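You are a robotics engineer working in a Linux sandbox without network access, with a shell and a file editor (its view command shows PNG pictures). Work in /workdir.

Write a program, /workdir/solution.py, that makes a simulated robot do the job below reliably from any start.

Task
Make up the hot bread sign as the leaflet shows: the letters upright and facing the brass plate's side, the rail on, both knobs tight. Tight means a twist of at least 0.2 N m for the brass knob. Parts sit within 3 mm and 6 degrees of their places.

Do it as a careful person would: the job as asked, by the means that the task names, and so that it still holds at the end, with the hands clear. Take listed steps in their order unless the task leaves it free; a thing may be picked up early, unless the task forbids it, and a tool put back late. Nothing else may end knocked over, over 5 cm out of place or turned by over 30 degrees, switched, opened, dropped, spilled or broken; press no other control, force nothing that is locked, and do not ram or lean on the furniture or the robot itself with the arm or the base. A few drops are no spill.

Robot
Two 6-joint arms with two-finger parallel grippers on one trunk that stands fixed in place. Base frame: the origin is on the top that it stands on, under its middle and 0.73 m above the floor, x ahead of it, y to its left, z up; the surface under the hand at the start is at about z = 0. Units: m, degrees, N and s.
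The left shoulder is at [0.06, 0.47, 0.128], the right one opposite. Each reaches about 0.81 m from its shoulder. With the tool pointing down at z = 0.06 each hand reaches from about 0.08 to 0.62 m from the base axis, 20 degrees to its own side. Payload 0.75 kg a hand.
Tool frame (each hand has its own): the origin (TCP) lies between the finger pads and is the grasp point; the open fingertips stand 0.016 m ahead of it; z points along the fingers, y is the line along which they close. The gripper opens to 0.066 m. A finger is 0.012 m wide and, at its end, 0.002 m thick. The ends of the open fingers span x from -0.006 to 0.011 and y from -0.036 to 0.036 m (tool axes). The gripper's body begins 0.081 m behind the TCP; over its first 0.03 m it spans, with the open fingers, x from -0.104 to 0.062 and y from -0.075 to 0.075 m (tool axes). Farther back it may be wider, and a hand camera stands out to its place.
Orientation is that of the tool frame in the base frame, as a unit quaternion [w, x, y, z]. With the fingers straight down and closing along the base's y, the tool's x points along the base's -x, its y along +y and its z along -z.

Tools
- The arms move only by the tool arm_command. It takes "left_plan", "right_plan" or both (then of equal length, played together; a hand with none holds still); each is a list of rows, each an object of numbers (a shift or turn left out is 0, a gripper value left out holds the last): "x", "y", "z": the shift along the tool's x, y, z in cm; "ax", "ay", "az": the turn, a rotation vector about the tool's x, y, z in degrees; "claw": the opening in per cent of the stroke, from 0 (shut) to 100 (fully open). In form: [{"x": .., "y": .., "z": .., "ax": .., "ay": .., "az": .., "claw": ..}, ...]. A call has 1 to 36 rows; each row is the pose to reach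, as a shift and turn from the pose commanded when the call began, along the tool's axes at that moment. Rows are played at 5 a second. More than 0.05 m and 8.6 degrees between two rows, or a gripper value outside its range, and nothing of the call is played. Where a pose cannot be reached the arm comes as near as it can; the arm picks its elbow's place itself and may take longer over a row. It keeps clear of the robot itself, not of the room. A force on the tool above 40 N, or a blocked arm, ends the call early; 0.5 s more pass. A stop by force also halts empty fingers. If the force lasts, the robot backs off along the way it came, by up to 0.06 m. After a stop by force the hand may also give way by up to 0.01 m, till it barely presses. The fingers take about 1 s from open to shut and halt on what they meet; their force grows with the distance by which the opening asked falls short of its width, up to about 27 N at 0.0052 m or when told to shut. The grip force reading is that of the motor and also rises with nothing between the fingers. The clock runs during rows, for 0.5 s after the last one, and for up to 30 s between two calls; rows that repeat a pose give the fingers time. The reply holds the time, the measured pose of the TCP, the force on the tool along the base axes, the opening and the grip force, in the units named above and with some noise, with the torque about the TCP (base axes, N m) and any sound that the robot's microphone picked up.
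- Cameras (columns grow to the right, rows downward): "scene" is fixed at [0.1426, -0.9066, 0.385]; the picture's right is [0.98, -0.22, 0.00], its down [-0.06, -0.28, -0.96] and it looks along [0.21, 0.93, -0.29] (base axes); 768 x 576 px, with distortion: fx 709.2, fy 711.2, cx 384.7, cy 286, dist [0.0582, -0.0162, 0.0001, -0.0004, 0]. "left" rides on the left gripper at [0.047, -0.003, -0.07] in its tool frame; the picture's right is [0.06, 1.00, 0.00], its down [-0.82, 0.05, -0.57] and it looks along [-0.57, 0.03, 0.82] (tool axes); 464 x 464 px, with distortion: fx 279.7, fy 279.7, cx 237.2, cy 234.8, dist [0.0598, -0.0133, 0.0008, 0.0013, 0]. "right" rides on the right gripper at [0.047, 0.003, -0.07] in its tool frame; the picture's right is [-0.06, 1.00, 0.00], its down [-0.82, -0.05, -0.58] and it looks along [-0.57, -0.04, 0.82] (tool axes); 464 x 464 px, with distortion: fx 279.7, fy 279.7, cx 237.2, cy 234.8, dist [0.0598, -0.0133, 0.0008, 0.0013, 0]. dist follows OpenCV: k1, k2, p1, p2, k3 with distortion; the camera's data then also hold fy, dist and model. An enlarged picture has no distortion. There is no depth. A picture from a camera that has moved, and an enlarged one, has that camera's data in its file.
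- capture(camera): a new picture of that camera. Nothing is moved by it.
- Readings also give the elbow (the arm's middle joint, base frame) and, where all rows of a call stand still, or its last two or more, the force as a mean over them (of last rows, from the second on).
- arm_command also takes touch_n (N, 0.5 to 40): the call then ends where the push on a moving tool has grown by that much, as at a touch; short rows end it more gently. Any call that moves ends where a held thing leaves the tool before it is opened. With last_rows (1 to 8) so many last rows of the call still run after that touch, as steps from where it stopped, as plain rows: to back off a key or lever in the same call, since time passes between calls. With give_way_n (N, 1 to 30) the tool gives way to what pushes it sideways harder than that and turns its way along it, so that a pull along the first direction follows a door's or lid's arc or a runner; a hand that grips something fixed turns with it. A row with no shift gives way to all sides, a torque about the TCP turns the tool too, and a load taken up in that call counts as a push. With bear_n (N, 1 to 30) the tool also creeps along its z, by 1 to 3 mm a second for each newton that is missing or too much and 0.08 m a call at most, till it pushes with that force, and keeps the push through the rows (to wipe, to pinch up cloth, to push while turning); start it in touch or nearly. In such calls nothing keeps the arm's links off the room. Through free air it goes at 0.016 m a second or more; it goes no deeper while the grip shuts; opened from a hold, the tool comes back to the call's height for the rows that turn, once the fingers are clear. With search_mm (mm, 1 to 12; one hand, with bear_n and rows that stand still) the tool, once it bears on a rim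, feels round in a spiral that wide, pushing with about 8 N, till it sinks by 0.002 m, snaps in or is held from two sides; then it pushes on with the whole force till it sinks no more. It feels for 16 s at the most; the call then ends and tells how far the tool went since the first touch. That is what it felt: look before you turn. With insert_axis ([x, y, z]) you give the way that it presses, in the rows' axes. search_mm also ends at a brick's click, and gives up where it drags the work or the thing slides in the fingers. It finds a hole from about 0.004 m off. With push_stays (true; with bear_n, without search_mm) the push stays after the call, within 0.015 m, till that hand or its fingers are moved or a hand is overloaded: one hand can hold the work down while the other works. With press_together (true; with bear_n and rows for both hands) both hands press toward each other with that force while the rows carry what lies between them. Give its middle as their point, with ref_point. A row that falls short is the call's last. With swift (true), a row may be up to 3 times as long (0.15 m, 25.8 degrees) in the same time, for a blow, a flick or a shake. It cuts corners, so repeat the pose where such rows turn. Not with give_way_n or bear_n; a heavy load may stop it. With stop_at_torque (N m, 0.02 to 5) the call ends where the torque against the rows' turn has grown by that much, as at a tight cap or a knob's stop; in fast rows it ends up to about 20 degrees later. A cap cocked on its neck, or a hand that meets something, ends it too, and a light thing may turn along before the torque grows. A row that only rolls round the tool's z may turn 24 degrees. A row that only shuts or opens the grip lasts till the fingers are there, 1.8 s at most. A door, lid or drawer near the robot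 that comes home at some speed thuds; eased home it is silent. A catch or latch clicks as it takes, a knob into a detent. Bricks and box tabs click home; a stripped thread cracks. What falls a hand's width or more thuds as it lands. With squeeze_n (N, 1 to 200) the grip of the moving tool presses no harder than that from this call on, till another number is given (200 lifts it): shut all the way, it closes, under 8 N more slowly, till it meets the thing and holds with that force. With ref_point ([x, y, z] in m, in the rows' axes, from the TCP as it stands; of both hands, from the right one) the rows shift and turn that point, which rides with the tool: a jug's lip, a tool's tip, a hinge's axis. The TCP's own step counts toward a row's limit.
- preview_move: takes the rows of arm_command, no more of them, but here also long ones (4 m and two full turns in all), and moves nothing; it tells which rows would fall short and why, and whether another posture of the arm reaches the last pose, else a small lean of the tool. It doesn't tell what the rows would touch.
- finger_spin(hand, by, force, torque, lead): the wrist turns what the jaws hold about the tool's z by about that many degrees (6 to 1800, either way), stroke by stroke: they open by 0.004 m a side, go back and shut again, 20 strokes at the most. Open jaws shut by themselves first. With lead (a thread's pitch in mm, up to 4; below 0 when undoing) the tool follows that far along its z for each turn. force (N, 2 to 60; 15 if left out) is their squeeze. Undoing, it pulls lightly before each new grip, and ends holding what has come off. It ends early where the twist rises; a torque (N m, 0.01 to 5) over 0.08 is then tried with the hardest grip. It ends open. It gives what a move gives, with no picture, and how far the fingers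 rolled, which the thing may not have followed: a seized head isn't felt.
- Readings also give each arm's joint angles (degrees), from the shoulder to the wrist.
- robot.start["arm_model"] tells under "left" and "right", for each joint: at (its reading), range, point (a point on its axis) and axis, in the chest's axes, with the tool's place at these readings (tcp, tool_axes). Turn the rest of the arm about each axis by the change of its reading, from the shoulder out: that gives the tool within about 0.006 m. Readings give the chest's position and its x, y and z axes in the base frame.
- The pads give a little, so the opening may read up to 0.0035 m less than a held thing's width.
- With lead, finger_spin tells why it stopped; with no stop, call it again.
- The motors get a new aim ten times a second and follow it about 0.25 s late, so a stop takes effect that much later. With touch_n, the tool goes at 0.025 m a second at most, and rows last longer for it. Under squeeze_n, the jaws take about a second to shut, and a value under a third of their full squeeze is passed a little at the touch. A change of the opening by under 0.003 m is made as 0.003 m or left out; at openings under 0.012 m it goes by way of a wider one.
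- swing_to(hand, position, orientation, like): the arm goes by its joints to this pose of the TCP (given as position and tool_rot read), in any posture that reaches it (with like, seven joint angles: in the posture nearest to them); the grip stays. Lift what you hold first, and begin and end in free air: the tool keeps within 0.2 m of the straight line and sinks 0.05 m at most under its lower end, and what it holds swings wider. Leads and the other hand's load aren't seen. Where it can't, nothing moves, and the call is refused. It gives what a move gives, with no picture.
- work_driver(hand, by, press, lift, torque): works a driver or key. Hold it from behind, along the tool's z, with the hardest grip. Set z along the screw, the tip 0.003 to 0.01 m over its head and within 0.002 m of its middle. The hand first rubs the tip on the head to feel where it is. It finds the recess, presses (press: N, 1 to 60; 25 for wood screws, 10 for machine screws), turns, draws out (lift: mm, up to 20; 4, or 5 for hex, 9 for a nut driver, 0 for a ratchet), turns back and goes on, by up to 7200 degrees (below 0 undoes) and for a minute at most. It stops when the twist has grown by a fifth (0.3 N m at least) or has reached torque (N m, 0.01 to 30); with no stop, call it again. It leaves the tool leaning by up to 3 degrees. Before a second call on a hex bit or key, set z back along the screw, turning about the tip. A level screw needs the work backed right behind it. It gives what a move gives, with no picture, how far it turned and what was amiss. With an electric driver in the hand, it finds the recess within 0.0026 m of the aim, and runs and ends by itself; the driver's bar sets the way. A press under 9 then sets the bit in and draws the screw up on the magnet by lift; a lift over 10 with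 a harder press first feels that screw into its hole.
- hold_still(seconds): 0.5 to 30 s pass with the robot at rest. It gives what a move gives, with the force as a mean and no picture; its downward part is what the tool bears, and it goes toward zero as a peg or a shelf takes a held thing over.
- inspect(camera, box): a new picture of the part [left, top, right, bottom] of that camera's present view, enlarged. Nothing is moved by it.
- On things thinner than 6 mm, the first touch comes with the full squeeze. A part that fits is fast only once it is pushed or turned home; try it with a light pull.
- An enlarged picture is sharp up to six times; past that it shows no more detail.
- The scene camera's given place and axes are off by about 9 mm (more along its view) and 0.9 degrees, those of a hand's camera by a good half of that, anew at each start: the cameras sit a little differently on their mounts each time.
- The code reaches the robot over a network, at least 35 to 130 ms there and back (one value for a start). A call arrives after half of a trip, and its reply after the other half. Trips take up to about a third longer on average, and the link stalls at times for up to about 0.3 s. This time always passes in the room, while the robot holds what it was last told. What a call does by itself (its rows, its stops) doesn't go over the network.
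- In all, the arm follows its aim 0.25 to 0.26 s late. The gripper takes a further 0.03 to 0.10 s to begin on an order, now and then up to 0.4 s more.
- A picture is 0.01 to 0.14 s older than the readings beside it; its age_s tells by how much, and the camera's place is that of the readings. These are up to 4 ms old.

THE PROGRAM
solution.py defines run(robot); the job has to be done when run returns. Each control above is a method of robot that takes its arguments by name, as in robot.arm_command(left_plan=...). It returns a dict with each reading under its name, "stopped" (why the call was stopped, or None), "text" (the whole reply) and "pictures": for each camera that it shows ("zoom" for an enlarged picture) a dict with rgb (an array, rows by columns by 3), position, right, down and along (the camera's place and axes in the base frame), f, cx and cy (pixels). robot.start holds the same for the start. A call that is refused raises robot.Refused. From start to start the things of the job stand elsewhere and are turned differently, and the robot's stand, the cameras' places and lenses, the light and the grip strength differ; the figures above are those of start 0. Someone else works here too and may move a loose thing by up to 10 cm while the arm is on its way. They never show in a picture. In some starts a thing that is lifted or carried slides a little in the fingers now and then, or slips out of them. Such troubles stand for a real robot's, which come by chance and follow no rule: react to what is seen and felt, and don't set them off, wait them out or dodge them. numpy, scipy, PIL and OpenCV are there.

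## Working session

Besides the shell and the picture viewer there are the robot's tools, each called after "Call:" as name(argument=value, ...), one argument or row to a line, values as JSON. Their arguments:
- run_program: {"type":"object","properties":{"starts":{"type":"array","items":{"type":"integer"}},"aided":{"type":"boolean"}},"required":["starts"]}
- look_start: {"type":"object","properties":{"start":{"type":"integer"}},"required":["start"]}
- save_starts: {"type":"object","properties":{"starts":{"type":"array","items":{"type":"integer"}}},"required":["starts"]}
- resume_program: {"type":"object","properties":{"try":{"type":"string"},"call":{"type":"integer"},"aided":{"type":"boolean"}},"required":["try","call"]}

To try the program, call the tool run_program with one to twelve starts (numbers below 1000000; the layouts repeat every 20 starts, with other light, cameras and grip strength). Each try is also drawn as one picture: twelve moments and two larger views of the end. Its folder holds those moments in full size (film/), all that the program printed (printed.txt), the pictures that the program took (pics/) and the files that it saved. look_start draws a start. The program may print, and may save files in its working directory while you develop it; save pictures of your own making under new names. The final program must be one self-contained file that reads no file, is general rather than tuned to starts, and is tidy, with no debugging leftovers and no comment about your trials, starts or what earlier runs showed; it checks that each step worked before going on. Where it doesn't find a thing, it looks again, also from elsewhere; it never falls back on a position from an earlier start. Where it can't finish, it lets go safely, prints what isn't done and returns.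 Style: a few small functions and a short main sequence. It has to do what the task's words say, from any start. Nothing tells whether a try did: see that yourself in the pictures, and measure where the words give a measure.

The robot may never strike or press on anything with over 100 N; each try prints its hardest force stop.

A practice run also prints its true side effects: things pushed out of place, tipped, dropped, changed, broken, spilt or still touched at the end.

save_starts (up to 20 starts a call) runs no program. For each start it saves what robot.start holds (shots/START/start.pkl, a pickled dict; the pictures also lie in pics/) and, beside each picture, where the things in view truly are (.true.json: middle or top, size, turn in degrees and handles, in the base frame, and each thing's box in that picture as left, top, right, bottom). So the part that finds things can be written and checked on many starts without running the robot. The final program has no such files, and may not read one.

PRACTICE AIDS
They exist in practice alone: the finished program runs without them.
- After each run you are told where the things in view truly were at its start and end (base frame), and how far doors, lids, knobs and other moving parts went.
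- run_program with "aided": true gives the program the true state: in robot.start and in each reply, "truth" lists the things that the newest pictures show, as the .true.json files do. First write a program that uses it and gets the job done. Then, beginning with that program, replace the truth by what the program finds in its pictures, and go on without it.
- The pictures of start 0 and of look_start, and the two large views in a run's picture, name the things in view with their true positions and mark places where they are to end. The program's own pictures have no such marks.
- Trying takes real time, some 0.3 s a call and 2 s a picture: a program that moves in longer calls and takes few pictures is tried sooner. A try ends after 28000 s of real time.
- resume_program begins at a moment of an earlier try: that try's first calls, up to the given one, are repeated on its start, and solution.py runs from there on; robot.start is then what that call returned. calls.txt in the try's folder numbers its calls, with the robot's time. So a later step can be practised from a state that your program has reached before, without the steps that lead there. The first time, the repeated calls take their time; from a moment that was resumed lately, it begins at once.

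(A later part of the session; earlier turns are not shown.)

```bash
cd /workdir && cat src/p5_plan.py src/p6_find.py
```

```text
# ---------------------------------------------------------------- planning

LIMITS = rad([(-115, -85, -88, -150, -95, -165), (115, 66, 80, 150, 120, 165)])


def excess(value, easy, most):
    """A cost that is nil up to the easy value, one at the most that will do and endless beyond."""
    part = np.maximum((value - easy) / (most - easy), 0)
    return np.where(part > 1, np.inf, part**2)


def span(part, grip):
    """The part's width between the fingers."""
    return round(float(part.shape.size[np.abs(grip[:3, 1]).argmax()]), 3)


def opening_for(part, grip):
    return min(span(part, grip) + 0.018, 0.038)


def clearance(shape, T, obstacles):
    gaps = [0.05]
    for other, place in obstacles.items():
        D = inv(place) @ T
        if norm(apply(D, shape.middle) - other.shape.middle) < (norm(shape.size) + norm(other.shape.size)) / 2:
            gaps += [other.shape.gaps(apply(D, shape.points)).min(), shape.gaps(apply(inv(D), other.shape.points)).min()]
    return min(gaps)


def strain(side, T, obstacles, opening=STROKE, lift=np.eye(4)):
    """How awkward a tool pose is; endless where it is out of reach or too near something."""
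    cost = excess(max(norm(wrist(side, T)), norm(wrist(side, lift @ T))), 0.51, 0.572)
    cost += excess(apply(T, PALM)[:, 2].min(), 0.03, 0.008) + 6 * (1 + T[2, 2])
    if cost < np.inf:
        cost += excess(inverse(side, T), 0.6 * LIMITS, LIMITS).sum()
    if cost < np.inf:
        cost += excess(clearance(hand_shape(opening), T, obstacles), 0.02, 0.0015)
    return float(cost)


def effort(part, hold, T, obstacles):
    """The strain of holding a part at T."""
    return sum(strain(side, T @ grip, obstacles, opening_for(part, grip), part.lift) for side, grip in hold.items())


def picking_effort(world, part, hold, obstacles):
    """The effort of a hold where the part lies. Holds that have failed, or that leave the fingers little play, count more."""
    cost = effort(part, hold, part.pose(), obstacles) + sum(hold is failed for failed in part.failed_holds)
    cost += 3 * any(span(part, grip) > 0.03 for grip in hold.values())
    for arm in world.rig.arms:
        near = cost < np.inf and arm.side in hold and norm(part.centre() - shoulder(arm.side)) < 0.26
        if near and not world.rig.clears_body(arm, part.pose() @ hold[arm.side]):
            return np.inf
    return cost


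def free_spots(part, obstacles, rests):
    """Poses on the table between the arms in which the part may be put down, each with a cost."""
    spots = []
    places = np.array(list(product(range(90, 440, 15), range(-150, 151, 15), [0]))) * MM
    far = np.max([norm(places - shoulder(side), axis=1) for side in SIDE], axis=0)
    for yaw, rest in product(ANY_YAW, rests):
        T = turn(z=yaw) @ rest
        points = places[:, None] + apply(T, part.shape.points[::3])
        room = np.min([other.shape.gaps(apply(inv(P), points)).min(1) for other, P in obstacles.items()], axis=0)
        costs = excess(room, 0.04, 0.008) + 2 * far
        for _ in range(6):
            k = costs.argmin()
            spots.append((costs[k], pose(places[k]) @ T))
            costs[norm(places - places[k], axis=1) < 0.04] = np.inf
    return spots


def cheapest(options, extra):
    """Of options that begin with a cost, the best one once extra(option) is added to that; None if none will do."""
    best, least = None, np.inf
    for option in sorted(options, key=lambda option: option[0]):
        cost = option[0] + extra(option) if option[0] < least else np.inf
        if cost < least:
            best, least = (cost, *option[1:]), cost
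    return best


def ways_to(part, holds, goals, obstacles):
    """For each hold that gets the part to one of the goals: the cost, the hold and the best goal."""
    found = [(hold, cheapest(goals, lambda goal: effort(part, hold, goal[1], obstacles))) for hold in holds]
    return [(goal[0], hold, goal[1]) for hold, goal in found if goal]


def route(world, part):
    """How to hold the part and where to take it next: to one of its seats, or else to a stop on the way there."""
    obstacles = world.poses(but=part)
    ways = ways_to(part, part.seating_holds, [(0, world.base.pose() @ seat) for seat in part.seats], obstacles)
    for stops in range(3):
        way = cheapest(ways, lambda way: picking_effort(world, part, way[1], obstacles))
        if way:
            return way[1], way[2], stops
        onward = [(cost, T, cheapest(ways, lambda way: effort(part, way[1], T, obstacles)))
                  for cost, T in free_spots(part, obstacles, part.rests[:1]) if cost < np.inf]
        ways = ways_to(part, part.holds, [(cost + way[0], T) for cost, T, way in onward if way], obstacles)
    return None


def meeting(world, part):
    """How one hand picks up a part that is not upright, how the other takes it over, and where."""
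    obstacles, options = world.poses(but=part), []
    places = [shift(x, 0, 235) @ turn(x=roll) @ turn(z=yaw)
              for x, roll, yaw in product((250, 290), (-90, -45, 45, 90), range(0, 360, 90 if part.tumbles else 180))]
    for (first, second), (giver, taker) in product(part.handovers * int(part.pose()[2, 2] < 0.8), permutations(SIDE)):
        cost = picking_effort(world, part, {giver: first}, obstacles)
        options += [(cost, {giver: first}, {taker: second}, T) for T in places]
    best = cheapest(options, lambda option: effort(part, option[1] | option[2], option[3], obstacles))
    return best and best[1:]


def slide(world, part):
    """How to hold a part that is hemmed in, and where to slide it along the table so that it can be lifted."""
    obstacles, start, goals = world.poses(but=part), part.pose(), []
    least = min(clearance(part.shape, start, obstacles), 0.008) - 0.002
    holds = part.holds + part.righting_holds()
    for along, across in product(range(-180, 181, 60), (-60, -15, 0, 15, 60)):
        T = pose(apply(turn(z=heading(start)), (along * MM, across * MM, 0))) @ start
        gaps = [clearance(part.shape, between(start, T, k / 6), obstacles) for k in range(1, 7)]
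        if min(gaps) > least and part.centre()[2] < 0.02:
            goals.append((min(effort(part, hold, T, obstacles) for hold in holds) - 20 * np.mean(gaps), T))
    ways = ways_to(part, part.dragging_holds, goals, obstacles)
    best = cheapest(ways, lambda way: picking_effort(world, part, way[1], obstacles))
    return best and best[1:]


def way_out(world, part):
    """How to lift a small part out of a tight place, however it lies."""
    obstacles = world.poses(but=part)
    best = cheapest([(0, hold) for hold in part.plucking_holds()],
                    lambda option: picking_effort(world, part, option[1], obstacles))
    return best and best[1:]


# ---------------------------------------------------------------- getting about

def raised(arm, T):
    """The tip pose T, lifted as far as it takes to pass over everything and drawn in to stay within reach."""
    tool = T @ inv(arm.grip.value)
    tool[2, 3] = max(tool[2, 3], 0.15 if isinstance(arm.load, Knob) else 0.195)
    return forward(arm.side, inverse(arm.side, tool, 0.57)) @ arm.grip.value


def fly(rig, arm, T, **options):
    if arm.way(raised(arm, arm.tip())) > 0.02:
        rig.move([arm], raised(arm, arm.tip()), step=25)
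    rig.sweep(arm, raised(arm, T), **options)


def park(rig, but=()):
    for arm in rig.arms:
        T = downward(260, 490 * SIDE[arm.side], 300, 0) @ arm.grip.value
        if arm not in but and arm.way(T) > 0.05:
            fly(rig, arm, T)


def gaze(world, point, yaws, arms=None, height=400, slants=range(6, 60, 10), off_axis=16, cost=lambda eye: 0):
    """Takes a picture of a point, looking toward one of the yaws at one of the slants; None if no hand can."""
    obstacles, options = {thing: T for thing, T in world.poses().items() if not isinstance(thing.holder, Arm)}, []
    for arm, yaw, slant in product(arms or world.rig.arms, yaws, slants):
        eye = pose((*point[:2], height * MM)) @ turn(z=yaw) @ shift(x=(point[2] / MM - height) * np.tan(rad(slant)))
        T = eye @ downward(0, 0, 0, 0, slant - off_axis) @ shift(-47, 0, 70)
        options.append((cost(eye[:3, 3]) + arm.way(T @ arm.grip.value), arm, T))
    best = cheapest(options, lambda option: strain(option[1].side, option[2], obstacles))
    if best is None:
        return None
    _, arm, T = best
    park(world.rig, but=[arm])
    fly(world.rig, arm, T @ arm.grip.value, opening=None if arm.load else STROKE)
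    return world.look(arm)


# ---------------------------------------------------------------- finding things

CELL = 4
TABLE = np.stack(np.meshgrid(np.arange(-100, 760, CELL), np.arange(-900, 900, CELL), 0, indexing="ij"), -1)[:, :, 0] * MM
LOOKOUTS = [(260, 60, 0), (260, 400, 0), (480, 380, 0), (480, 80, -15), (60, 230, -75), (330, 60, -90),
            (380, 520, -75), (450, 250, -75), (200, 330, 60), (150, 0, -30), (430, 700, 30), (150, 720, 70)]


def patch_filter(length, width, yaw):
    """Weights that reward a patch of this size and fine its colour round about."""
    reach = int(np.hypot(length, width) / 2 / CELL) + 6
    x, y = np.mgrid[-reach:reach + 1, -reach:reach + 1] * CELL
    c, s = np.cos(rad(yaw)), np.sin(rad(yaw))
    outside = np.maximum(np.abs(c * x + s * y) - length / 2, np.abs(c * y - s * x) - width / 2)
    inner, ring = outside < 0, (outside > 6) & (outside < 18)
    return (inner / inner.sum() - 0.7 * ring / ring.sum()).astype(np.float32)


def sightings(world, view, thing):
    """The few places where a picture most clearly shows a patch of the thing's size and tint."""
    (length, width, height), (hue, hue_spread, saturation) = thing.patch, thing.tint
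    hues, saturations = view.tints()
    likeness = np.exp(-0.5 * ((hues - hue) / hue_spread) ** 2 - 2 * np.log(saturations / saturation) ** 2)
    into_camera = inv(view.camera())
    for other, T in world.poses().items():
        if isinstance(other, (type(thing), Leaflet)) or other is world.base and not thing.astray:
            view.blank(likeness, into_camera @ T, other.shape.points)
    pixels = view.project(into_camera @ shift(z=height), TABLE.reshape(-1, 3)).reshape(*TABLE.shape[:2], 2)
    top = cv2.remap((likeness - 0.15) * view.clear, pixels.astype(np.float32), None, cv2.INTER_LINEAR)
    yaws = np.linspace(0, 180, length // 7, endpoint=False)
    scores = np.array([cv2.filter2D(top, -1, patch_filter(length, width, yaw), borderType=cv2.BORDER_CONSTANT)
                       for yaw in yaws])
    best, side = scores.max(0), length // CELL // 2 * 2 + 1
    peaks = np.argwhere((best > 0.2) & (best == cv2.dilate(best, np.ones((min(side, 21),) * 2))))
    return [pose(TABLE[i, j]) @ turn(z=yaws[scores[:, i, j].argmax()])
            for i, j in sorted(peaks, key=lambda peak: -best[tuple(peak)])[:3]]


def lay(world, thing, T, views):
    """Puts a thing near T and fits it in each picture in turn: twice and warily, where it may lie anyhow."""
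    world.put(thing, None, T, thing.slack(30, 10) + ASKEW * thing.astray)
    fits, scatter = [], spread((max(5, 30 * thing.shape.size[0]), 5, 5 if thing.astray else 0.01), (0.01, 0.01, 4))
    for view in views * (1 + thing.astray):
        fit, accept = world.fit(view, thing, None if fits else scatter)
        accept(0.02 if thing.astray else 1)
        fits.append(fit)
    return fits[-len(views):]


def recognise(world, thing, stances, views, allowance=0.0):
    """Tries each way in which the thing may lie. The best one is kept if two or more pictures bear it out."""
    undo, others, trials = world.belief.checkpoint(), world.poses(), []
    for T in stances:
        fits = lay(world, thing, T, views)
        shares = [fit.share * (fit.count > 30) + allowance for fit in fits]
        whole = max(v.shows(v.project(inv(v.camera()) @ thing.pose(), thing.shape.points)).mean() for v in views) > 0.7
        good = min(shares) > thing.least_share - 0.1 and (len(views) == 1 or whole and max(shares) > thing.least_share)
        free = thing.astray or clearance(thing.shape, thing.pose(), others) > -0.006
        trials.append((sum(evidence(fit, 0.5) for fit in fits), good and free, T))
        undo()
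        world.put(thing, None, None)
    _, good, T = max(trials, key=lambda trial: trial[0])
    if good and len(views) > 1:
        lay(world, thing, T, views)
    return good


def apart(eye, views, enough):
    return sum(excess(norm(eye - view.camera()[:3, 3]), enough, 0.12) for view in views)


def spot(world, view, thing):
    """Seeks a thing in a picture. It counts as found once a second one, best taken from broadside, agrees."""

    def cost(eye):
        return apart(eye, [view], 0.18) + 10 * thing.shape.size[0] * abs(apply(inv(place), eye)[0])

    def lies_at(places, *views):
        return any(recognise(world, thing, thing.stances(T), views) for T in places)

    for place in sightings(world, view, thing) + [thing.last_pose] * thing.astray:
        if lies_at([place], view):
            second = gaze(world, apply(place, (0, 0, thing.patch[2] * MM)), ANY_YAW, cost=cost)
            if second and (lies_at([place], view, second) or lies_at(sightings(world, second, thing), second, view)):
                return


def find(world, things):
    """Looks over the table from one lookout after another until all of the things are found."""
    lookouts = [(thing.last_pose[:3, 3] * (1, 1, 0), ANY_YAW, None) for thing in things
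                if not thing.known() and thing.last_pose is not None]
    for batch, arm in product((LOOKOUTS[:4], LOOKOUTS[4:]), world.rig.arms):
        s = SIDE[arm.side]
        lookouts += [((x * MM, s * y * MM, 0), [s * yaw + d for d in (-20, 0, 20)], [arm]) for x, y, yaw in batch]
    for lookout in lookouts:
        missing = [thing for thing in things if not thing.known()]
        view = gaze(world, *lookout) if missing else None
        for thing in missing if view else ():
            spot(world, view, thing)


def calibrate(world, arm):
    """Looks at the base from three sides, which shows up the errors of the arm's readings."""
    s, seen = SIDE[arm.side], 0
    for offset, yaw, height in ((0.05, 0, 340), (0.1, -90, 280), (0.12, -165, 280)):
        view = gaze(world, world.base.centre() + (0, s * offset, 0), [s * yaw + d for d in (-15, 0, 15)], [arm], height)
        seen += bool(view and world.sees(view, world.base))
    if not seen:
        raise Trouble(f"the {arm.side} camera does not see the base")


def enlarged(world, view, point, width):
    """A new picture of so many mm round a point in the view."""
    into_camera, most = inv(view.camera()), min(view.clear.shape)
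    half = min(most, width * MM * view.focal[0] / apply(into_camera, point)[2]) / 2
    centre = view.project(into_camera, [point])[0].clip(half, most - half)
    return world.look(view.arm, [int(value) for value in (*centre - half, *centre + half)])


def examine(world, part):
    """Looks closely from three sides at how a small part has come to lie."""
    centre, views = part.centre(), []
    for _ in range(3):
        view = gaze(world, centre, ANY_YAW, height=280, slants=(20, 30, 40), off_axis=28,
                    cost=lambda eye: 3 * apart(eye, views, 0.3) + 5 * world.hidden(centre, eye, but=part))
        if view:
            world.sees(view, world.base)
            views.append(enlarged(world, view, centre, 170))
    long_axis = part.pose()[:3, 0 if abs(part.pose()[2, 2]) > 0.9 else 2]
    world.lose(part)
    stances = [pose((0, 0, max(0, centre[2] - apply(T, part.shape.middle)[2]))) @ T
               for T in part.stances(pose((*centre[:2], 0), (0, 0, np.arctan2(long_axis[1], long_axis[0]))))]
    if len(views) < 2 or not recognise(world, part, stances, views, allowance=0.08):
        raise Trouble(f"cannot tell how the {part.name} lies")
    part.astray = False


def close_up(world, thing, face, width):
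    """An enlarged picture of a face, which looks toward its -y; None if it cannot be seen."""
    normal, middle = -face[:3, 1], apply(face, (0, -0.002, 0))

    def cost(eye):
        facing = normal @ (eye - middle) / norm(eye - middle)
        return np.inf if world.hidden(middle, eye) else 2 * excess(facing, 0.75, 0.35)

    yaws = [heading(face) + side + d for side in (90, 270) for d in (-40, -20, 0, 20, 40)]
    view = gaze(world, middle, yaws, height=280, slants=(30, 38, 46), off_axis=33, cost=cost)
    return enlarged(world, view, middle, 1.2 * width) if view and world.sees(view, thing) else None


def squared_up(view, face, size):
    """A face as if seen from the front, at two pixels a mm."""
    z, x = np.mgrid[size[1]:-size[1]:-1, -size[0]:size[0]] * 0.5 * MM
    pixels = view.project(inv(view.camera()) @ face, np.c_[x.ravel(), np.zeros(x.size), z.ravel()])
    return view.colours(pixels.reshape(*x.shape, 2))


def orient(world, thing):
    """Settles which way round a thing lies. Where no face in sight has the mark, a hidden one has."""
    ratings = []
    for flip in thing.flips:
        view = close_up(world, thing, thing.pose() @ flip @ thing.face, thing.face_size[0])
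        ratings.append(thing.marked(squared_up(view, thing.pose() @ flip @ thing.face, thing.face_size)) if view else 1)
    if max(ratings) < 1:
        raise Trouble(f"cannot tell which way round the {thing.name} lies")
    world.put(thing, None, thing.pose() @ thing.flips[np.argmax(ratings)], thing.slack(1, 0.3))
    thing.oriented = ratings.count(max(ratings)) == 1


def locate(world, things):
    """Finds those of the things whose places are not known, and which way round they lie."""
    find(world, things)
    for thing in things:
        if not thing.known():
            raise Trouble(f"the {thing.name} is nowhere to be seen")
        if thing.astray:
            examine(world, thing)
        if not thing.oriented:
            orient(world, thing)


def seen_from(world, thing, side):
    """Whether a thing shows where it is thought to be, looked at across its length."""
    yaws = [heading(thing.pose()) + side + d for d in (-30, 0, 30)]
    view = gaze(world, thing.centre(), yaws, height=290, slants=(28, 36), off_axis=25)
    return view and world.sees(view, thing.root()) and world.fit(view, thing)[0].share > thing.least_share - 0.12


def review(world, thing, trusted):
    """Seeks a thing anew, unless its place is trusted and it is still seen there."""
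    if thing.known() and not (trusted and any(seen_from(world, thing, side) for side in (90, 270, 45, 135))):
        world.lose(thing)
    locate(world, [thing.root()])


def letter_likeness(rgb, letter):
    """How well a picture of a tile's face agrees with a letter, up to 1."""
    ink = np.zeros((320, 224), np.uint8)
    cv2.polylines(ink, [np.reshape(line, (-1, 2)) * (8, -8) + (112, 188) for line in STROKES[letter]], False, 255, 34)
    grey = cv2.GaussianBlur(rgb.mean(2), (0, 0), 0.8) + 1
    dark = 1 - grey / cv2.morphologyEx(grey, cv2.MORPH_CLOSE, np.ones((21, 21)))
    ink = cv2.resize(ink, None, fx=0.25, fy=0.25, interpolation=cv2.INTER_AREA)
    return cv2.matchTemplate(dark, ink.astype(np.float32), cv2.TM_CCOEFF_NORMED).max()


def read_letter(view, tile):
    rgb = squared_up(view, tile.pose() @ tile.face, tile.face_size)
    likeness, letter = max((letter_likeness(rgb, letter), letter) for letter in STROKES)
    return letter if likeness > 0.75 else None


def read_rack(world, rack):
    """Reads the tiles in a rack, from other sides too where one is unclear."""
    for aside in (0, 25, -25):
        unread = [tile for tile in world.tiles if tile.holder is rack and not tile.letter]
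        view = close_up(world, rack, rack.pose() @ shift(z=52) @ turn(z=aside), 150) if unread else None
        for tile in unread if view else ():
            tile.letter = read_letter(view, tile)
```

```bash
cd /workdir && cat src/dev.py; cat runs/036_start195/printed.txt | head -40; grep -n "Setback\|Trouble\|no longer" runs/036_start195/dev.txt | head -20; wc -l runs/036_start195/dev.txt
```

```text
# DEV ----------------------------------------------------------------
import os, sys, warnings; warnings.filterwarnings("ignore", "Gimbal")
np.set_printoptions(precision=2, suppress=True, linewidth=200)
DEV = dict(robot=None, k=0, out='.', f=None, fits=[], reply=None)
def say(*a):
    if DEV['f'] is None: DEV['f'] = open(DEV['out'] + '/dev.txt', 'w')
    print(DEV['robot'].n, ' '.join(' '.join(map(str, a)).split()).replace('[ ', '['), file=DEV['f'], flush=True)
def fmt(T): return f"{(T[:3, 3] * 1000).round(1)} {Rotation.from_matrix(T[:3, :3]).as_euler('xyz', True).round(1)}"
def force(arm): return DEV['reply'][arm.side + '_force']
def overlay(view, T, E, k=2):
    if not hasattr(view, 'img'):
        view.img = cv2.resize((255 * (view.rgb[:, :, ::-1] / 255).clip(0, 1) ** 0.7).astype(np.uint8), None, fx=k, fy=k, interpolation=cv2.INTER_CUBIC)
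        cs = cv2.findContours(cv2.resize(view.clear, None, fx=k, fy=k), cv2.RETR_LIST, cv2.CHAIN_APPROX_SIMPLE)[0]
        cv2.drawContours(view.img, cs, -1, (255, 128, 0), 1)
    px = view.project(T, E[:, :3]); ok = view.shows(px)
    if ok.sum() > 1:
        h, n, w = view.match(T, E[ok], 2); good = (w > .3) & (norm(h - px[ok], axis=1) < 1.2)
        for (u, v), g in zip((px[ok] + 0.5) * k - 0.5, good): cv2.circle(view.img, (int(round(u)), int(round(v))), 1, (0, 255, 0) if g else (0, 0, 255), -1)
    cv2.imwrite(f"{DEV['out']}/f{getattr(view, 'n', DEV['robot'].n):03d}.jpg", view.img, [1, 80])
_measure = World.measure
def measure(self, view, model, outline, scatter=None):
    t = _time.time(); prior = model(); fit, accept = _measure(self, view, model, outline, scatter)
    DEV['fits'].append(f"{fit.share:.2f}/{fit.count}")
    def acc(*a):
        if DEV.get('quiet'): return accept(*a)
        DEV['fits'].append('d' + fmt(inv(prior) @ twist(fit.x) @ prior)); accept(); overlay(view, model(), outline(model()))
    return fit, acc
World.measure = measure
_sees = World.sees
def sees(self, view, thing, *a, **k):
    DEV['fits'] = []; r = _sees(self, view, thing, *a, **k)
    if not r: T = inv(view.camera()) @ thing.pose(); overlay(view, T, self.outline(thing, T))
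    say(view.arm.side[0], 'sees' if r else 'MISSES', thing.name, *DEV['fits'], '->', fmt(thing.place.value))
    return r
World.sees = sees
_call = Rig.call
def call(self, control, **k):
    r = DEV['reply'] = _call(self, control, **k)
    extra = {a: b for a, b in r.items() if not a.startswith(('left_', 'right_', 'chest', 'left joints', 'right joints')) and a not in ('t', 'text', 'pictures', 'truth', 'arm_model') and b is not None}
    if extra: say('REPLY', extra)
    return r
Rig.call = call
def _trouble(self, *a): Exception.__init__(self, *a); say('TROUBLE', *a)
Trouble.__init__ = _trouble
def calib(arm): say('calib', arm.side, deg(arm.offset.value), deg(arm.flex.value), fmt(arm.mount.value), 'play', fmt(arm.play.value))
_follow = Rig.follow
def follow(self, *a, **k):
    try: _follow(self, *a, **k)
    except Trouble as e:
        if not (hasattr(type(DEV['robot']), 'replay') and str(e).endswith('None')): raise
Rig.follow = follow
_squared = squared_up
def squared_up(view, face, size):
    im = _squared(view, face, size); DEV['k'] += 1
    cv2.imwrite(f"{DEV['out']}/p{DEV['robot'].n:03d}_{DEV['k']:02d}_{size[0]}.png", im[..., ::-1].astype(np.uint8)); return im
_lay = lay
def lay(*a):
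    f = _lay(*a); DEV.setdefault('laid', []).append((sum((x.share - .5) * x.count for x in f), [f'{x.share:.2f}/{x.count}' for x in f])); return f
_recognise = recognise
def recognise(world, thing, place, views, **k):
    DEV['laid'] = []; DEV['quiet'] = True; r = _recognise(world, thing, place, views, **k); DEV['quiet'] = False
    if r and len(views) > 1:
        for v in views: T = inv(v.camera()) @ thing.pose(); overlay(v, T, world.outline(thing, T))
    say('recognise', thing.name, len(views), r, *max(DEV['laid'])[1], fmt(thing.pose() if thing.known() else place[0])); return r
_look = World.look
def look(self, *a):
    v = _look(self, *a); v.n = DEV['robot'].n; return v
World.look = look
_route = route
def route(world, part):
    t = _time.process_time(); r = _route(world, part)
    if r: say('ROUTE', part.name, getattr(part, 'letter', ''), 'from', fmt(part.pose()), 'stops', r[2], 'to', fmt(r[1]), {k: fmt(g) for k, g in r[0].items()}, round(_time.process_time() - t, 1))
    return r
_meeting = meeting
def meeting(world, part):
    t = _time.process_time(); r = _meeting(world, part)
    if r: say('MEET', part.name, fmt(part.pose()), {k: (fmt(g), deg(inverse(k, r[2] @ g)).round()) for k, g in (r[0] | r[1]).items()}, fmt(r[2]), round(_time.process_time() - t, 1))
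    return r
_slide = slide
def slide(world, part):
    r = _slide(world, part)
    if r: say('SLIDE', part.name, fmt(part.pose()), {k: fmt(g) for k, g in r[0].items()}, fmt(r[1]))
    return r
_way_out = way_out
def way_out(world, part):
    r = _way_out(world, part)
    if r: say('PLUCK', part.name, fmt(part.pose()), {k: fmt(part.pose() @ g) for k, g in r[0].items()})
    return r
_stroke = stroke
def stroke(rig, arm):
    DEV['tw'] = []; r = _stroke(rig, arm); say('twists', any(t > TIGHT for t in r), DEV.pop('tw'), arm.width); return r
_move = Rig.move
def move(self, arms, T, step=20, **k):
    _move(self, arms, T, step, **k)
    if 'push' in k: say('PUSH', [(arm.miss(T), force(arm)) for arm in arms])
Rig.move = move
_settle = Rig.settle
def settle(self, arms, T, within, **k):
    n = DEV['robot'].n; _settle(self, arms, T, within, **k); say('settle', DEV['robot'].n - n, [arm.miss(T) for arm in arms])
Rig.settle = settle
_roll = Rig.roll
def roll(self, arm, d):
    _roll(self, arm, d); DEV.setdefault('tw', []).append(round(arm.torque * 100))
Rig.roll = roll
_let_go = let_go
def let_go(world, arms, *a, **k):
    say('let go at', fmt(inv(world.base.pose()) @ arms[0].tip()) if world.base.known() else '', [(arm.width, force(arm)) for arm in arms], DEV.pop('tw', '')); _let_go(world, arms, *a, **k)
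_read_rack = read_rack
def read_rack(world, rack):
    _read_rack(world, rack); say('LETTERS', [t.letter for t in world.tiles if t.holder is rack])
    if rack is world.racks[1]:
        for t in world.things[1:9]: say('FOUND', t.name, fmt(t.pose()) if t.known() else None)
_run = run
def run(robot):
    DEV['robot'] = robot if hasattr(type(robot), 'replay') else Logged(robot)
    t = _time.time(); c = _time.process_time()
    try: _run(DEV['robot'])
    finally: say('END real', round(_time.time() - t), 'cpu', round(_time.process_time() - c))
_seen_from = seen_from
def seen_from(world, thing, side):
    r = _seen_from(world, thing, side); say('SIDE', thing.name, side, r, DEV['fits'][-1:]); return r
Setback: the letter rack is no longer where it was
Setback: the letter rack is no longer where it was
Setback: the letter rack is no longer where it was
Setback: the letter rack is no longer where it was
Setback: the letter rack is no longer where it was
Setback: the letter rack is no longer where it was
Setback: the letter rack is no longer where it was
Setback: the letter rack is no longer where it was
Not done: the letters, the rail, the knobs (too many setbacks).
113:222 TROUBLE the letter rack is no longer where it was
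122:240 TROUBLE the letter rack is no longer where it was
131:260 TROUBLE the letter rack is no longer where it was
140:285 TROUBLE the letter rack is no longer where it was
149:303 TROUBLE the letter rack is no longer where it was
158:323 TROUBLE the letter rack is no longer where it was
167:350 TROUBLE the letter rack is no longer where it was
176:368 TROUBLE the letter rack is no longer where it was
178 runs/036_start195/dev.txt
```

```bash
cd /workdir && cut -c1-260 runs/036_start195/dev.txt | sed -n 1,135p
```

```text
7 recognise base 1 True 0.98/510 [232. 8. 0.] [0. 0. 90.]
10 recognise base 2 True 0.98/510 0.97/459 [264.8 5.1 -0. ] [-0. -0. -94.1]
13 l sees base 0.99/393 d[2.1 0.5 0.3] [-0.2 0.1 -0.1] -> [268.4 5.2 -0. ] [-0. -0. -93.4]
17 l sees base 0.98/520 d[0.2 -1.9 -0.5] [-0.2 0. 0.1] -> [268.3 5.2 -0. ] [-0. -0. -93.3]
20 l sees base 0.95/522 d[-0.5 0.2 -0.8] [0.1 0.1 -0. ] -> [268.3 5.1 -0.1] [-0. -0. -93.3]
23 l sees base 0.93/291 d[0.2 0.6 -0.4] [-0.1 -0. -0. ] -> [268.4 5.2 -0.1] [-0. -0. -93.4]
28 r sees base 0.93/477 d[11.3 -24.6 -15.6] [-3.3 -0.2 -1.2] -> [268.3 4.6 -0.1] [-0. 0. -93.3]
31 r sees base 0.96/478 d[-1.2 -4.9 1.2] [-0.2 0.3 0.5] -> [268.1 4.7 -0.1] [-0. 0. -93.4]
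34 r sees base 0.72/333 0.76/332 d[6.4 -2.4 -3.7] [0. -0.6 0.4] -> [267.8 4.4 -0.1] [-0. 0. -93.5]
39 recognise leaflet 1 True 0.86/424 [677.9 -146.9 0. ] [0. 0. 92.2]
44 recognise leaflet 2 True 0.86/424 0.80/319 [505.8 -57.8 3.8] [-0.3 -0.1 -87. ]
44 recognise rail 1 True 0.77/260 [424. -28. 0.] [0. 0. 88.5]
47 recognise rail 2 True 0.77/260 0.77/252 [418.3 -27.3 18. ] [-0. 0. 90.5]
47 recognise rail rest 1 True 0.85/92 [412. -28. 0.] [0. 0. 87.6]
50 recognise rail rest 2 True 0.85/92 0.88/142 [419.5 -27.2 -0.1] [0. 0. 90.4]
50 recognise letter rack 1 False 0.34/411 [392. 8. 0.] [0. 0. 60.]
50 recognise letter rack 1 False 0.32/431 [388. -56. 0.] [0. 0. 60.]
50 recognise letter rack 1 False 0.34/411 [392. 8. 0.] [0. 0. 60.]
50 recognise letter rack 1 False 0.32/431 [388. -56. 0.] [0. 0. 60.]
55 recognise letter rack 1 True 0.94/515 [224. 392. 0.] [0. 0. 77.1]
58 recognise letter rack 2 True 0.94/515 0.87/548 [222.9 393.3 -0. ] [0. -0. -104.7]
58 recognise letter rack 1 False 0.31/438 [624. 832. 0.] [0. 0. 0.]
58 recognise letter rack 1 False 0.38/459 [624. 728. 0.] [0. 0. 0.]
58 recognise letter rack 1 False 0.36/441 [508. 724. 0.] [0. 0. 0.]
58 recognise knob 1 True 0.87/95 [548. 308. 0.] [0. 0. 0.]
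61 recognise knob 2 True 0.87/95 0.83/88 [553. 307.2 -0. ] [-0. -0. 0.5]
67 recognise letter rack 1 False 0.24/426 [404. 32. 0.] [0. 0. 111.4]
72 recognise letter rack 1 True 0.94/163 [252. -332. 0.] [0. 0. 111.4]
75 recognise letter rack 2 True 0.94/163 0.97/524 [248.9 -347.9 -0. ] [-0. -0. -68.1]
78 recognise knob 1 True 0.89/93 [480. -340. 0.] [0. 0. 0.]
81 recognise knob 2 True 0.89/93 0.84/80 [484.5 -337.3 -0. ] [-0. -0. 1.5]
84 r sees rail 0.90/260 d[3.1 1. -0. ] [0.1 -0.2 0.2] -> [417.7 -26.6 18.1] [0. 0. 90.5]
90 l sees letter rack 0.97/483 d[-0.7 0.3 -0.3] [-0. -0. 0.] -> [223.5 393.4 -0. ] [0. -0. -104.7]
91 LETTERS ['E', 'Q', 'A', 'T', 'N', 'F']
96 r sees letter rack 0.94/499 d[-1.7 2.2 2.2] [0.3 0.1 0. ] -> [249.5 -346.9 -0. ] [-0. -0. -68.1]
97 LETTERS ['U', 'P', 'R', 'O', 'E', 'Ã']
97 FOUND base [266.7 3.8 -0.1] [-0. 0. -93.9]
97 FOUND rail [417.7 -26.6 18.1] [0. 0. 90.5]
97 FOUND rail rest [418.1 -27. -0.1] [0. 0. 90.4]
97 FOUND leaflet [504. -56.1 4.4] [-0.3 0.1 -87.1]
97 FOUND letter rack [223.5 393.4 -0. ] [0. -0. -104.7]
97 FOUND letter rack [249.5 -346.9 -0. ] [-0. -0. -68.1]
97 FOUND knob [553.6 306.9 -0. ] [-0. -0. 0.6]
97 FOUND knob [484. -337.3 -0. ] [-0. -0. 2.2]
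106 ROUTE tile P from [221.6 -358.1 6. ] [-0. -0. -68.1] stops 1 to [180. 0. 0.] [0. 0. -90.] {'right': '[0. 3. 58.] [-180. 0. -90.]'} 0.8
109 r sees letter rack 0.93/414 d[-0.7 4. -0.1] [0.3 0.1 0.1] -> [250.3 -346.2 -0. ] [0. 0. -68.1]
111 r sees letter rack 0.91/348 d[-0.5 3.9 -1.2] [-0.1 0. -0. ] -> [251. -345.6 -0.1] [0. 0. -68.2]
112 settle 1 [array([0.76, 0.33, 0.52])]
116 r sees tile 0.87/63 d[-2.9 0.9 0.1] [-0.2 1.3 0.4] -> [1.6 2.9 58.3] [179.8 -1.3 -90.5]
120 settle 0 [array([-0.86, -1.53, -0.07])]
121 r sees base 0.92/98 d[-0.3 -0.2 -1.9] [-0.2 0. 0. ] -> [266.5 3.7 -0.1] [-0. 0. -93.9]
121 r sees tile 0.90/63 d[0.1 0.1 -0.3] [-0.1 -0.2 0.1] -> [1.5 2.8 58.6] [179.7 -1.1 -90.6]
122 settle 1 [array([0.59, 0.01, -0.41])]
123 r sees base 0.93/91 d[-0.7 0.7 0.1] [-0.1 0.1 -0. ] -> [266.5 3.8 -0.1] [-0. 0. -93.9]
123 r sees tile 0.93/63 d[0. 0.1 -0.2] [-0. -0. 0.] -> [1.4 2.8 58.7] [179.7 -1. -90.6]
124 settle 1 [array([0.55, 0.65, 0.33])]
125 PUSH [(array([0.39, -0.67, 1.16]), [1.4, 1.9, 8.3])]
125 let go at [10.1 -86.8 -0.8] [-0.1 0.1 4. ] [(0.0307, [1.4, 1.9, 8.3])]
127 r sees tile 0.98/89 d[0.3 -0.2 -1.4] [-0.1 0.5 0. ] -> [179.3 -0.2 -0.4] [-0.3 0.6 -90. ]
129 r sees tile 0.89/98 d[0.8 -0.3 -0.5] [0.1 -0.1 0.2] -> [179.3 -0.3 -0.4] [-0.1 0.6 -89.8]
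129 ROUTE tile P from [179.3 -0.3 -0.4] [-0.1 0.6 -89.8] stops 0 to [277.4 158.5 16. ] [-0. 0. -94.] {'left': '[-1.3 0. 50.5] [180. 0. 180.]'} 0.0
135 l sees tile 0.94/98 d[1.5 0.6 -0.2] [0.2 -0.2 -0.1] -> [179.4 -0.5 -0.5] [-0. 0.5 -89.8]
137 l sees tile 1.00/98 d[0.4 0.1 0.4] [-0.1 -0.1 -0.1] -> [179.4 -0.5 -0.5] [-0. 0.5 -89.9]
139 settle 2 [array([0.24, -0.09, -0.4 ])]
143 l sees tile 0.98/77 d[0.6 0.2 0.8] [-0.6 0.1 -0. ] -> [-2.4 0.2 49.6] [179.4 -0.1 -180. ]
148 l sees base 0.92/360 d[-0.8 -0.6 0.1] [-0. 0.1 0. ] -> [266.5 3.9 0. ] [-0. 0. -93.9]
149 l sees base 0.91/364 d[-0. -0.1 0.2] [-0. 0. 0.] -> [266.4 3.9 0. ] [-0. 0. -93.9]
149 l sees tile 0.98/77 d[0.3 0. 0. ] [0. -0.3 -0.1] -> [-2.7 0.2 49.6] [179.4 0.2 -179.9]
150 settle 1 [array([0.13, 0.28, 0.74])]
151 l sees base 0.94/335 d[-0.1 -0.2 0.2] [-0. 0. -0.] -> [266.4 3.9 0.1] [-0. 0. -93.9]
151 l sees tile 0.98/77 d[0. 0. 0.] [0.1 -0.1 0. ] -> [-2.8 0.2 49.6] [179.5 0.3 -179.9]
152 settle 1 [array([-0.12, 0.07, 0.24])]
153 PUSH [(array([0.05, -0.08, -0.25]), [1.6, -1.3, 6.5])]
154 PUSH [(array([0.26, -0.07, 1.61]), [4.4, -3.5, 15.0])]
154 let go at [-154.7 -0. 15.6] [0.1 -0.2 -0. ] [(0.0079, [4.4, -3.5, 15.0])]
160 l sees base 0.93/316 d[0.3 -0.4 -0.1] [-0. -0.1 -0.1] -> [266.3 3.9 0. ] [-0. 0. -93.9]
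160 SIDE tile 90 True ['0.98/64']
160 ROUTE tile Ã from [295.9 -377.3 25.9] [0. 0. -68.2] stops 1 to [180. 0. 0.] [0. 0. -90.] {'right': '[1.3 -0. 50.5] [180. 0. -0.]'} 0.8
165 r sees letter rack 0.90/379 d[1.3 -2.1 -1.1] [0.5 0.1 0.1] -> [250.4 -346.8 -0.1] [0. 0. -68.2]
167 r sees letter rack 0.94/284 d[-0.1 0.3 -0.8] [0.2 -0.1 -0.1] -> [250.4 -346.7 -0.1] [0. 0. -68.2]
168 settle 1 [array([-0.32, 0.16, 0.19])]
172 r sees tile 0.92/82 d[-0.7 -2.2 0.1] [-0.8 -0.3 -1. ] -> [-1.4 2.1 50.3] [179.2 0.3 0.8]
176 settle 0 [array([-0.13, 0. , 0.64])]
177 r sees base 0.99/77 d[-0.4 -3.3 -1.1] [-0.2 0.1 -0.1] -> [265.4 4. 0. ] [-0. 0. -94.1]
177 r sees tile 0.95/81 d[-0. 0.1 -0.1] [0.2 0. 0. ] -> [-1.4 2. 50.4] [179.3 0.3 0.8]
178 settle 1 [array([-0.29, -0.66, -1.94])]
179 r sees base 0.87/15 d[-0.1 0.1 -0.1] [-0. -0. -0.] -> [265.4 4. 0. ] [-0. 0. -94.1]
179 r sees tile 0.98/81 d[0. 0. -0.] [0.1 -0. 0.1] -> [-1.4 2. 50.5] [179.4 0.3 0.8]
180 settle 1 [array([0.68, -0.36, -1.09])]
181 PUSH [(array([0.23, -0.31, 1.8 ]), [1.1, 4.4, 12.5])]
181 let go at [10.4 -85.2 -0.3] [0. -0.2 4.2] [(0.0082, [1.1, 4.4, 12.5])]
183 r sees tile 0.98/98 d[0.4 -0.3 -0.4] [0.4 -0. 1.1] -> [179.7 -0.3 -0.1] [0.3 -0. -88.9]
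185 r sees tile 1.00/98 d[0.4 -0. -0.1] [-0. 0.1 0. ] -> [179.7 -0.4 -0.1] [0.3 0.1 -88.9]
185 ROUTE tile Ã from [179.7 -0.4 -0.1] [0.3 0.1 -88.9] stops 0 to [274. 122.8 16.1] [-0. 0. -94.1] {'left': '[-1.3 0. 50.5] [180. 0. 180.]'} 0.0
191 l sees tile 0.98/98 d[0.8 3.6 -0. ] [0.2 -0. -0. ] -> [180.2 -0.6 -0.2] [0.3 0.1 -88.9]
193 l sees tile 1.00/98 d[0.5 0.5 0.3] [-0.3 -0.1 0.2] -> [180.2 -0.7 -0.1] [0.1 0.1 -88.7]
195 settle 2 [array([0.03, 0.79, 0.51])]
199 l sees tile 0.98/81 d[0.3 0.6 -0. ] [0.1 0.4 0.1] -> [-1.3 0.6 51.1] [-179.9 -0.4 179.9]
204 l sees base 0.93/305 d[-0.4 -0.2 -0.2] [0. 0.1 0. ] -> [265.7 4. 0. ] [-0. 0. -94.]
205 l sees base 0.93/306 d[-0.1 -0. 0.2] [-0. 0. 0.] -> [265.7 4. 0.1] [-0. 0. -94.]
205 l sees tile 0.99/81 d[0.3 -0. 0. ] [0. -0.3 0.1] -> [-1.6 0.6 51.1] [-179.9 -0.1 179.7]
206 settle 1 [array([0.37, 0.01, -0.61])]
207 l sees base 0.95/287 d[-0.2 -0.1 0.1] [0.1 0. -0. ] -> [265.6 4.1 0.1] [-0. 0. -94.]
207 l sees tile 0.97/53 d[-0.3 -0. 0.1] [-0.1 0.2 0.1] -> [-1.3 0.6 51. ] [-180. -0.3 179.7]
209 settle 2 [array([0.34, 0.04, 0.38])]
210 PUSH [(array([0.42, -0.37, -0.07]), [1.0, -1.4, 7.2])]
211 PUSH [(array([0.21, -0.01, 1.6 ]), [0.7, -2.6, 13.1])]
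211 let go at [-118.8 -0. 15.6] [-0.1 -0.1 -0. ] [(0.0079, [0.7, -2.6, 13.1])]
217 l sees base 0.90/411 d[0.3 0. 0.3] [0.1 -0. -0. ] -> [265.6 4. 0.1] [-0. 0. -94.]
217 SIDE tile 90 True ['0.98/64']
217 ROUTE tile O from [261.4 -292.8 25.9] [0. 0. -68.3] stops 0 to [271.4 86.8 16.1] [-0. 0. -94.] {'right': '[-2.8 0. 51.6] [180. 22. -0.]'} 0.0
222 r MISSES letter rack 0.59/196 0.60/197 -> [250.6 -346.7 -0.1] [0. 0. -68.3]
222 TROUBLE the letter rack is no longer where it was
228 r sees base 0.93/482 d[-1.4 2.1 0.7] [0.2 0.2 -0. ] -> [265.9 4.2 0.1] [-0. 0. -94.]
228 SIDE base 90 True ['0.94/482']
231 recognise letter rack 1 True 0.72/382 [252. -348. 0.] [0. 0. 111.4]
234 recognise letter rack 2 True 0.72/382 0.84/361 [248.6 -349.8 -0. ] [-0. 0. -69.2]
237 r sees letter rack 0.66/372 0.67/372 d[-3.2 1.9 0.8] [0.3 0.1 0.1] -> [248.7 -348.8 -0. ] [0. -0. -69.1]
237 SIDE tile 90 True ['0.93/66']
237 ROUTE tile O from [260.4 -295.1 26. ] [0. -0. -69.1] stops 0 to [271.7 87. 16. ] [-0. 0. -94.] {'right': '[-2.8 0. 51.6] [180. 22. -0.]'} 0.0
240 r MISSES letter rack 0.59/197 0.64/197 -> [248.7 -348.8 -0. ] [0. -0. -69.1]
240 TROUBLE the letter rack is no longer where it was
248 r sees base 0.93/508 d[-0.7 1.5 0.5] [0.2 0.2 -0. ] -> [266.1 4.2 0. ] [-0. 0. -94.]
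248 SIDE base 90 True ['0.93/508']
251 recognise letter rack 1 True 0.68/382 [252. -348. 0.] [0. 0. 111.4]
254 recognise letter rack 2 True 0.68/382 0.80/361 [248.7 -349.4 -0. ] [-0. 0. -69.3]
257 r sees letter rack 0.68/370 0.68/370 d[-3. 1.7 0.8] [0.3 0.1 0.2] -> [248.7 -348.6 -0. ] [0. 0. -69.2]
257 SIDE tile 90 True ['0.94/66']
257 ROUTE tile O from [260.4 -295. 26. ] [0. 0. -69.2] stops 0 to [271.8 87. 16. ] [-0. 0. -94.] {'right': '[-2.8 0. 51.6] [180. 22. -0.]'} 0.0
260 r MISSES letter rack 0.59/197 0.62/197 -> [248.7 -348.6 -0. ] [0. 0. -69.2]
260 TROUBLE the letter rack is no longer where it was
266 recognise base 1 True 0.88/603 [268. 12. 0.] [0. 0. -93.]
271 recognise base 2 True 0.88/603 0.89/594 [266.1 5.1 -0.1] [0. -0. -94.]
276 recognise letter rack 1 True 0.74/382 [252. -348. 0.] [0. 0. 111.4]
279 recognise letter rack 2 True 0.74/382 0.77/360 [249.2 -348.6 -0. ] [0. 0. -69.2]
```

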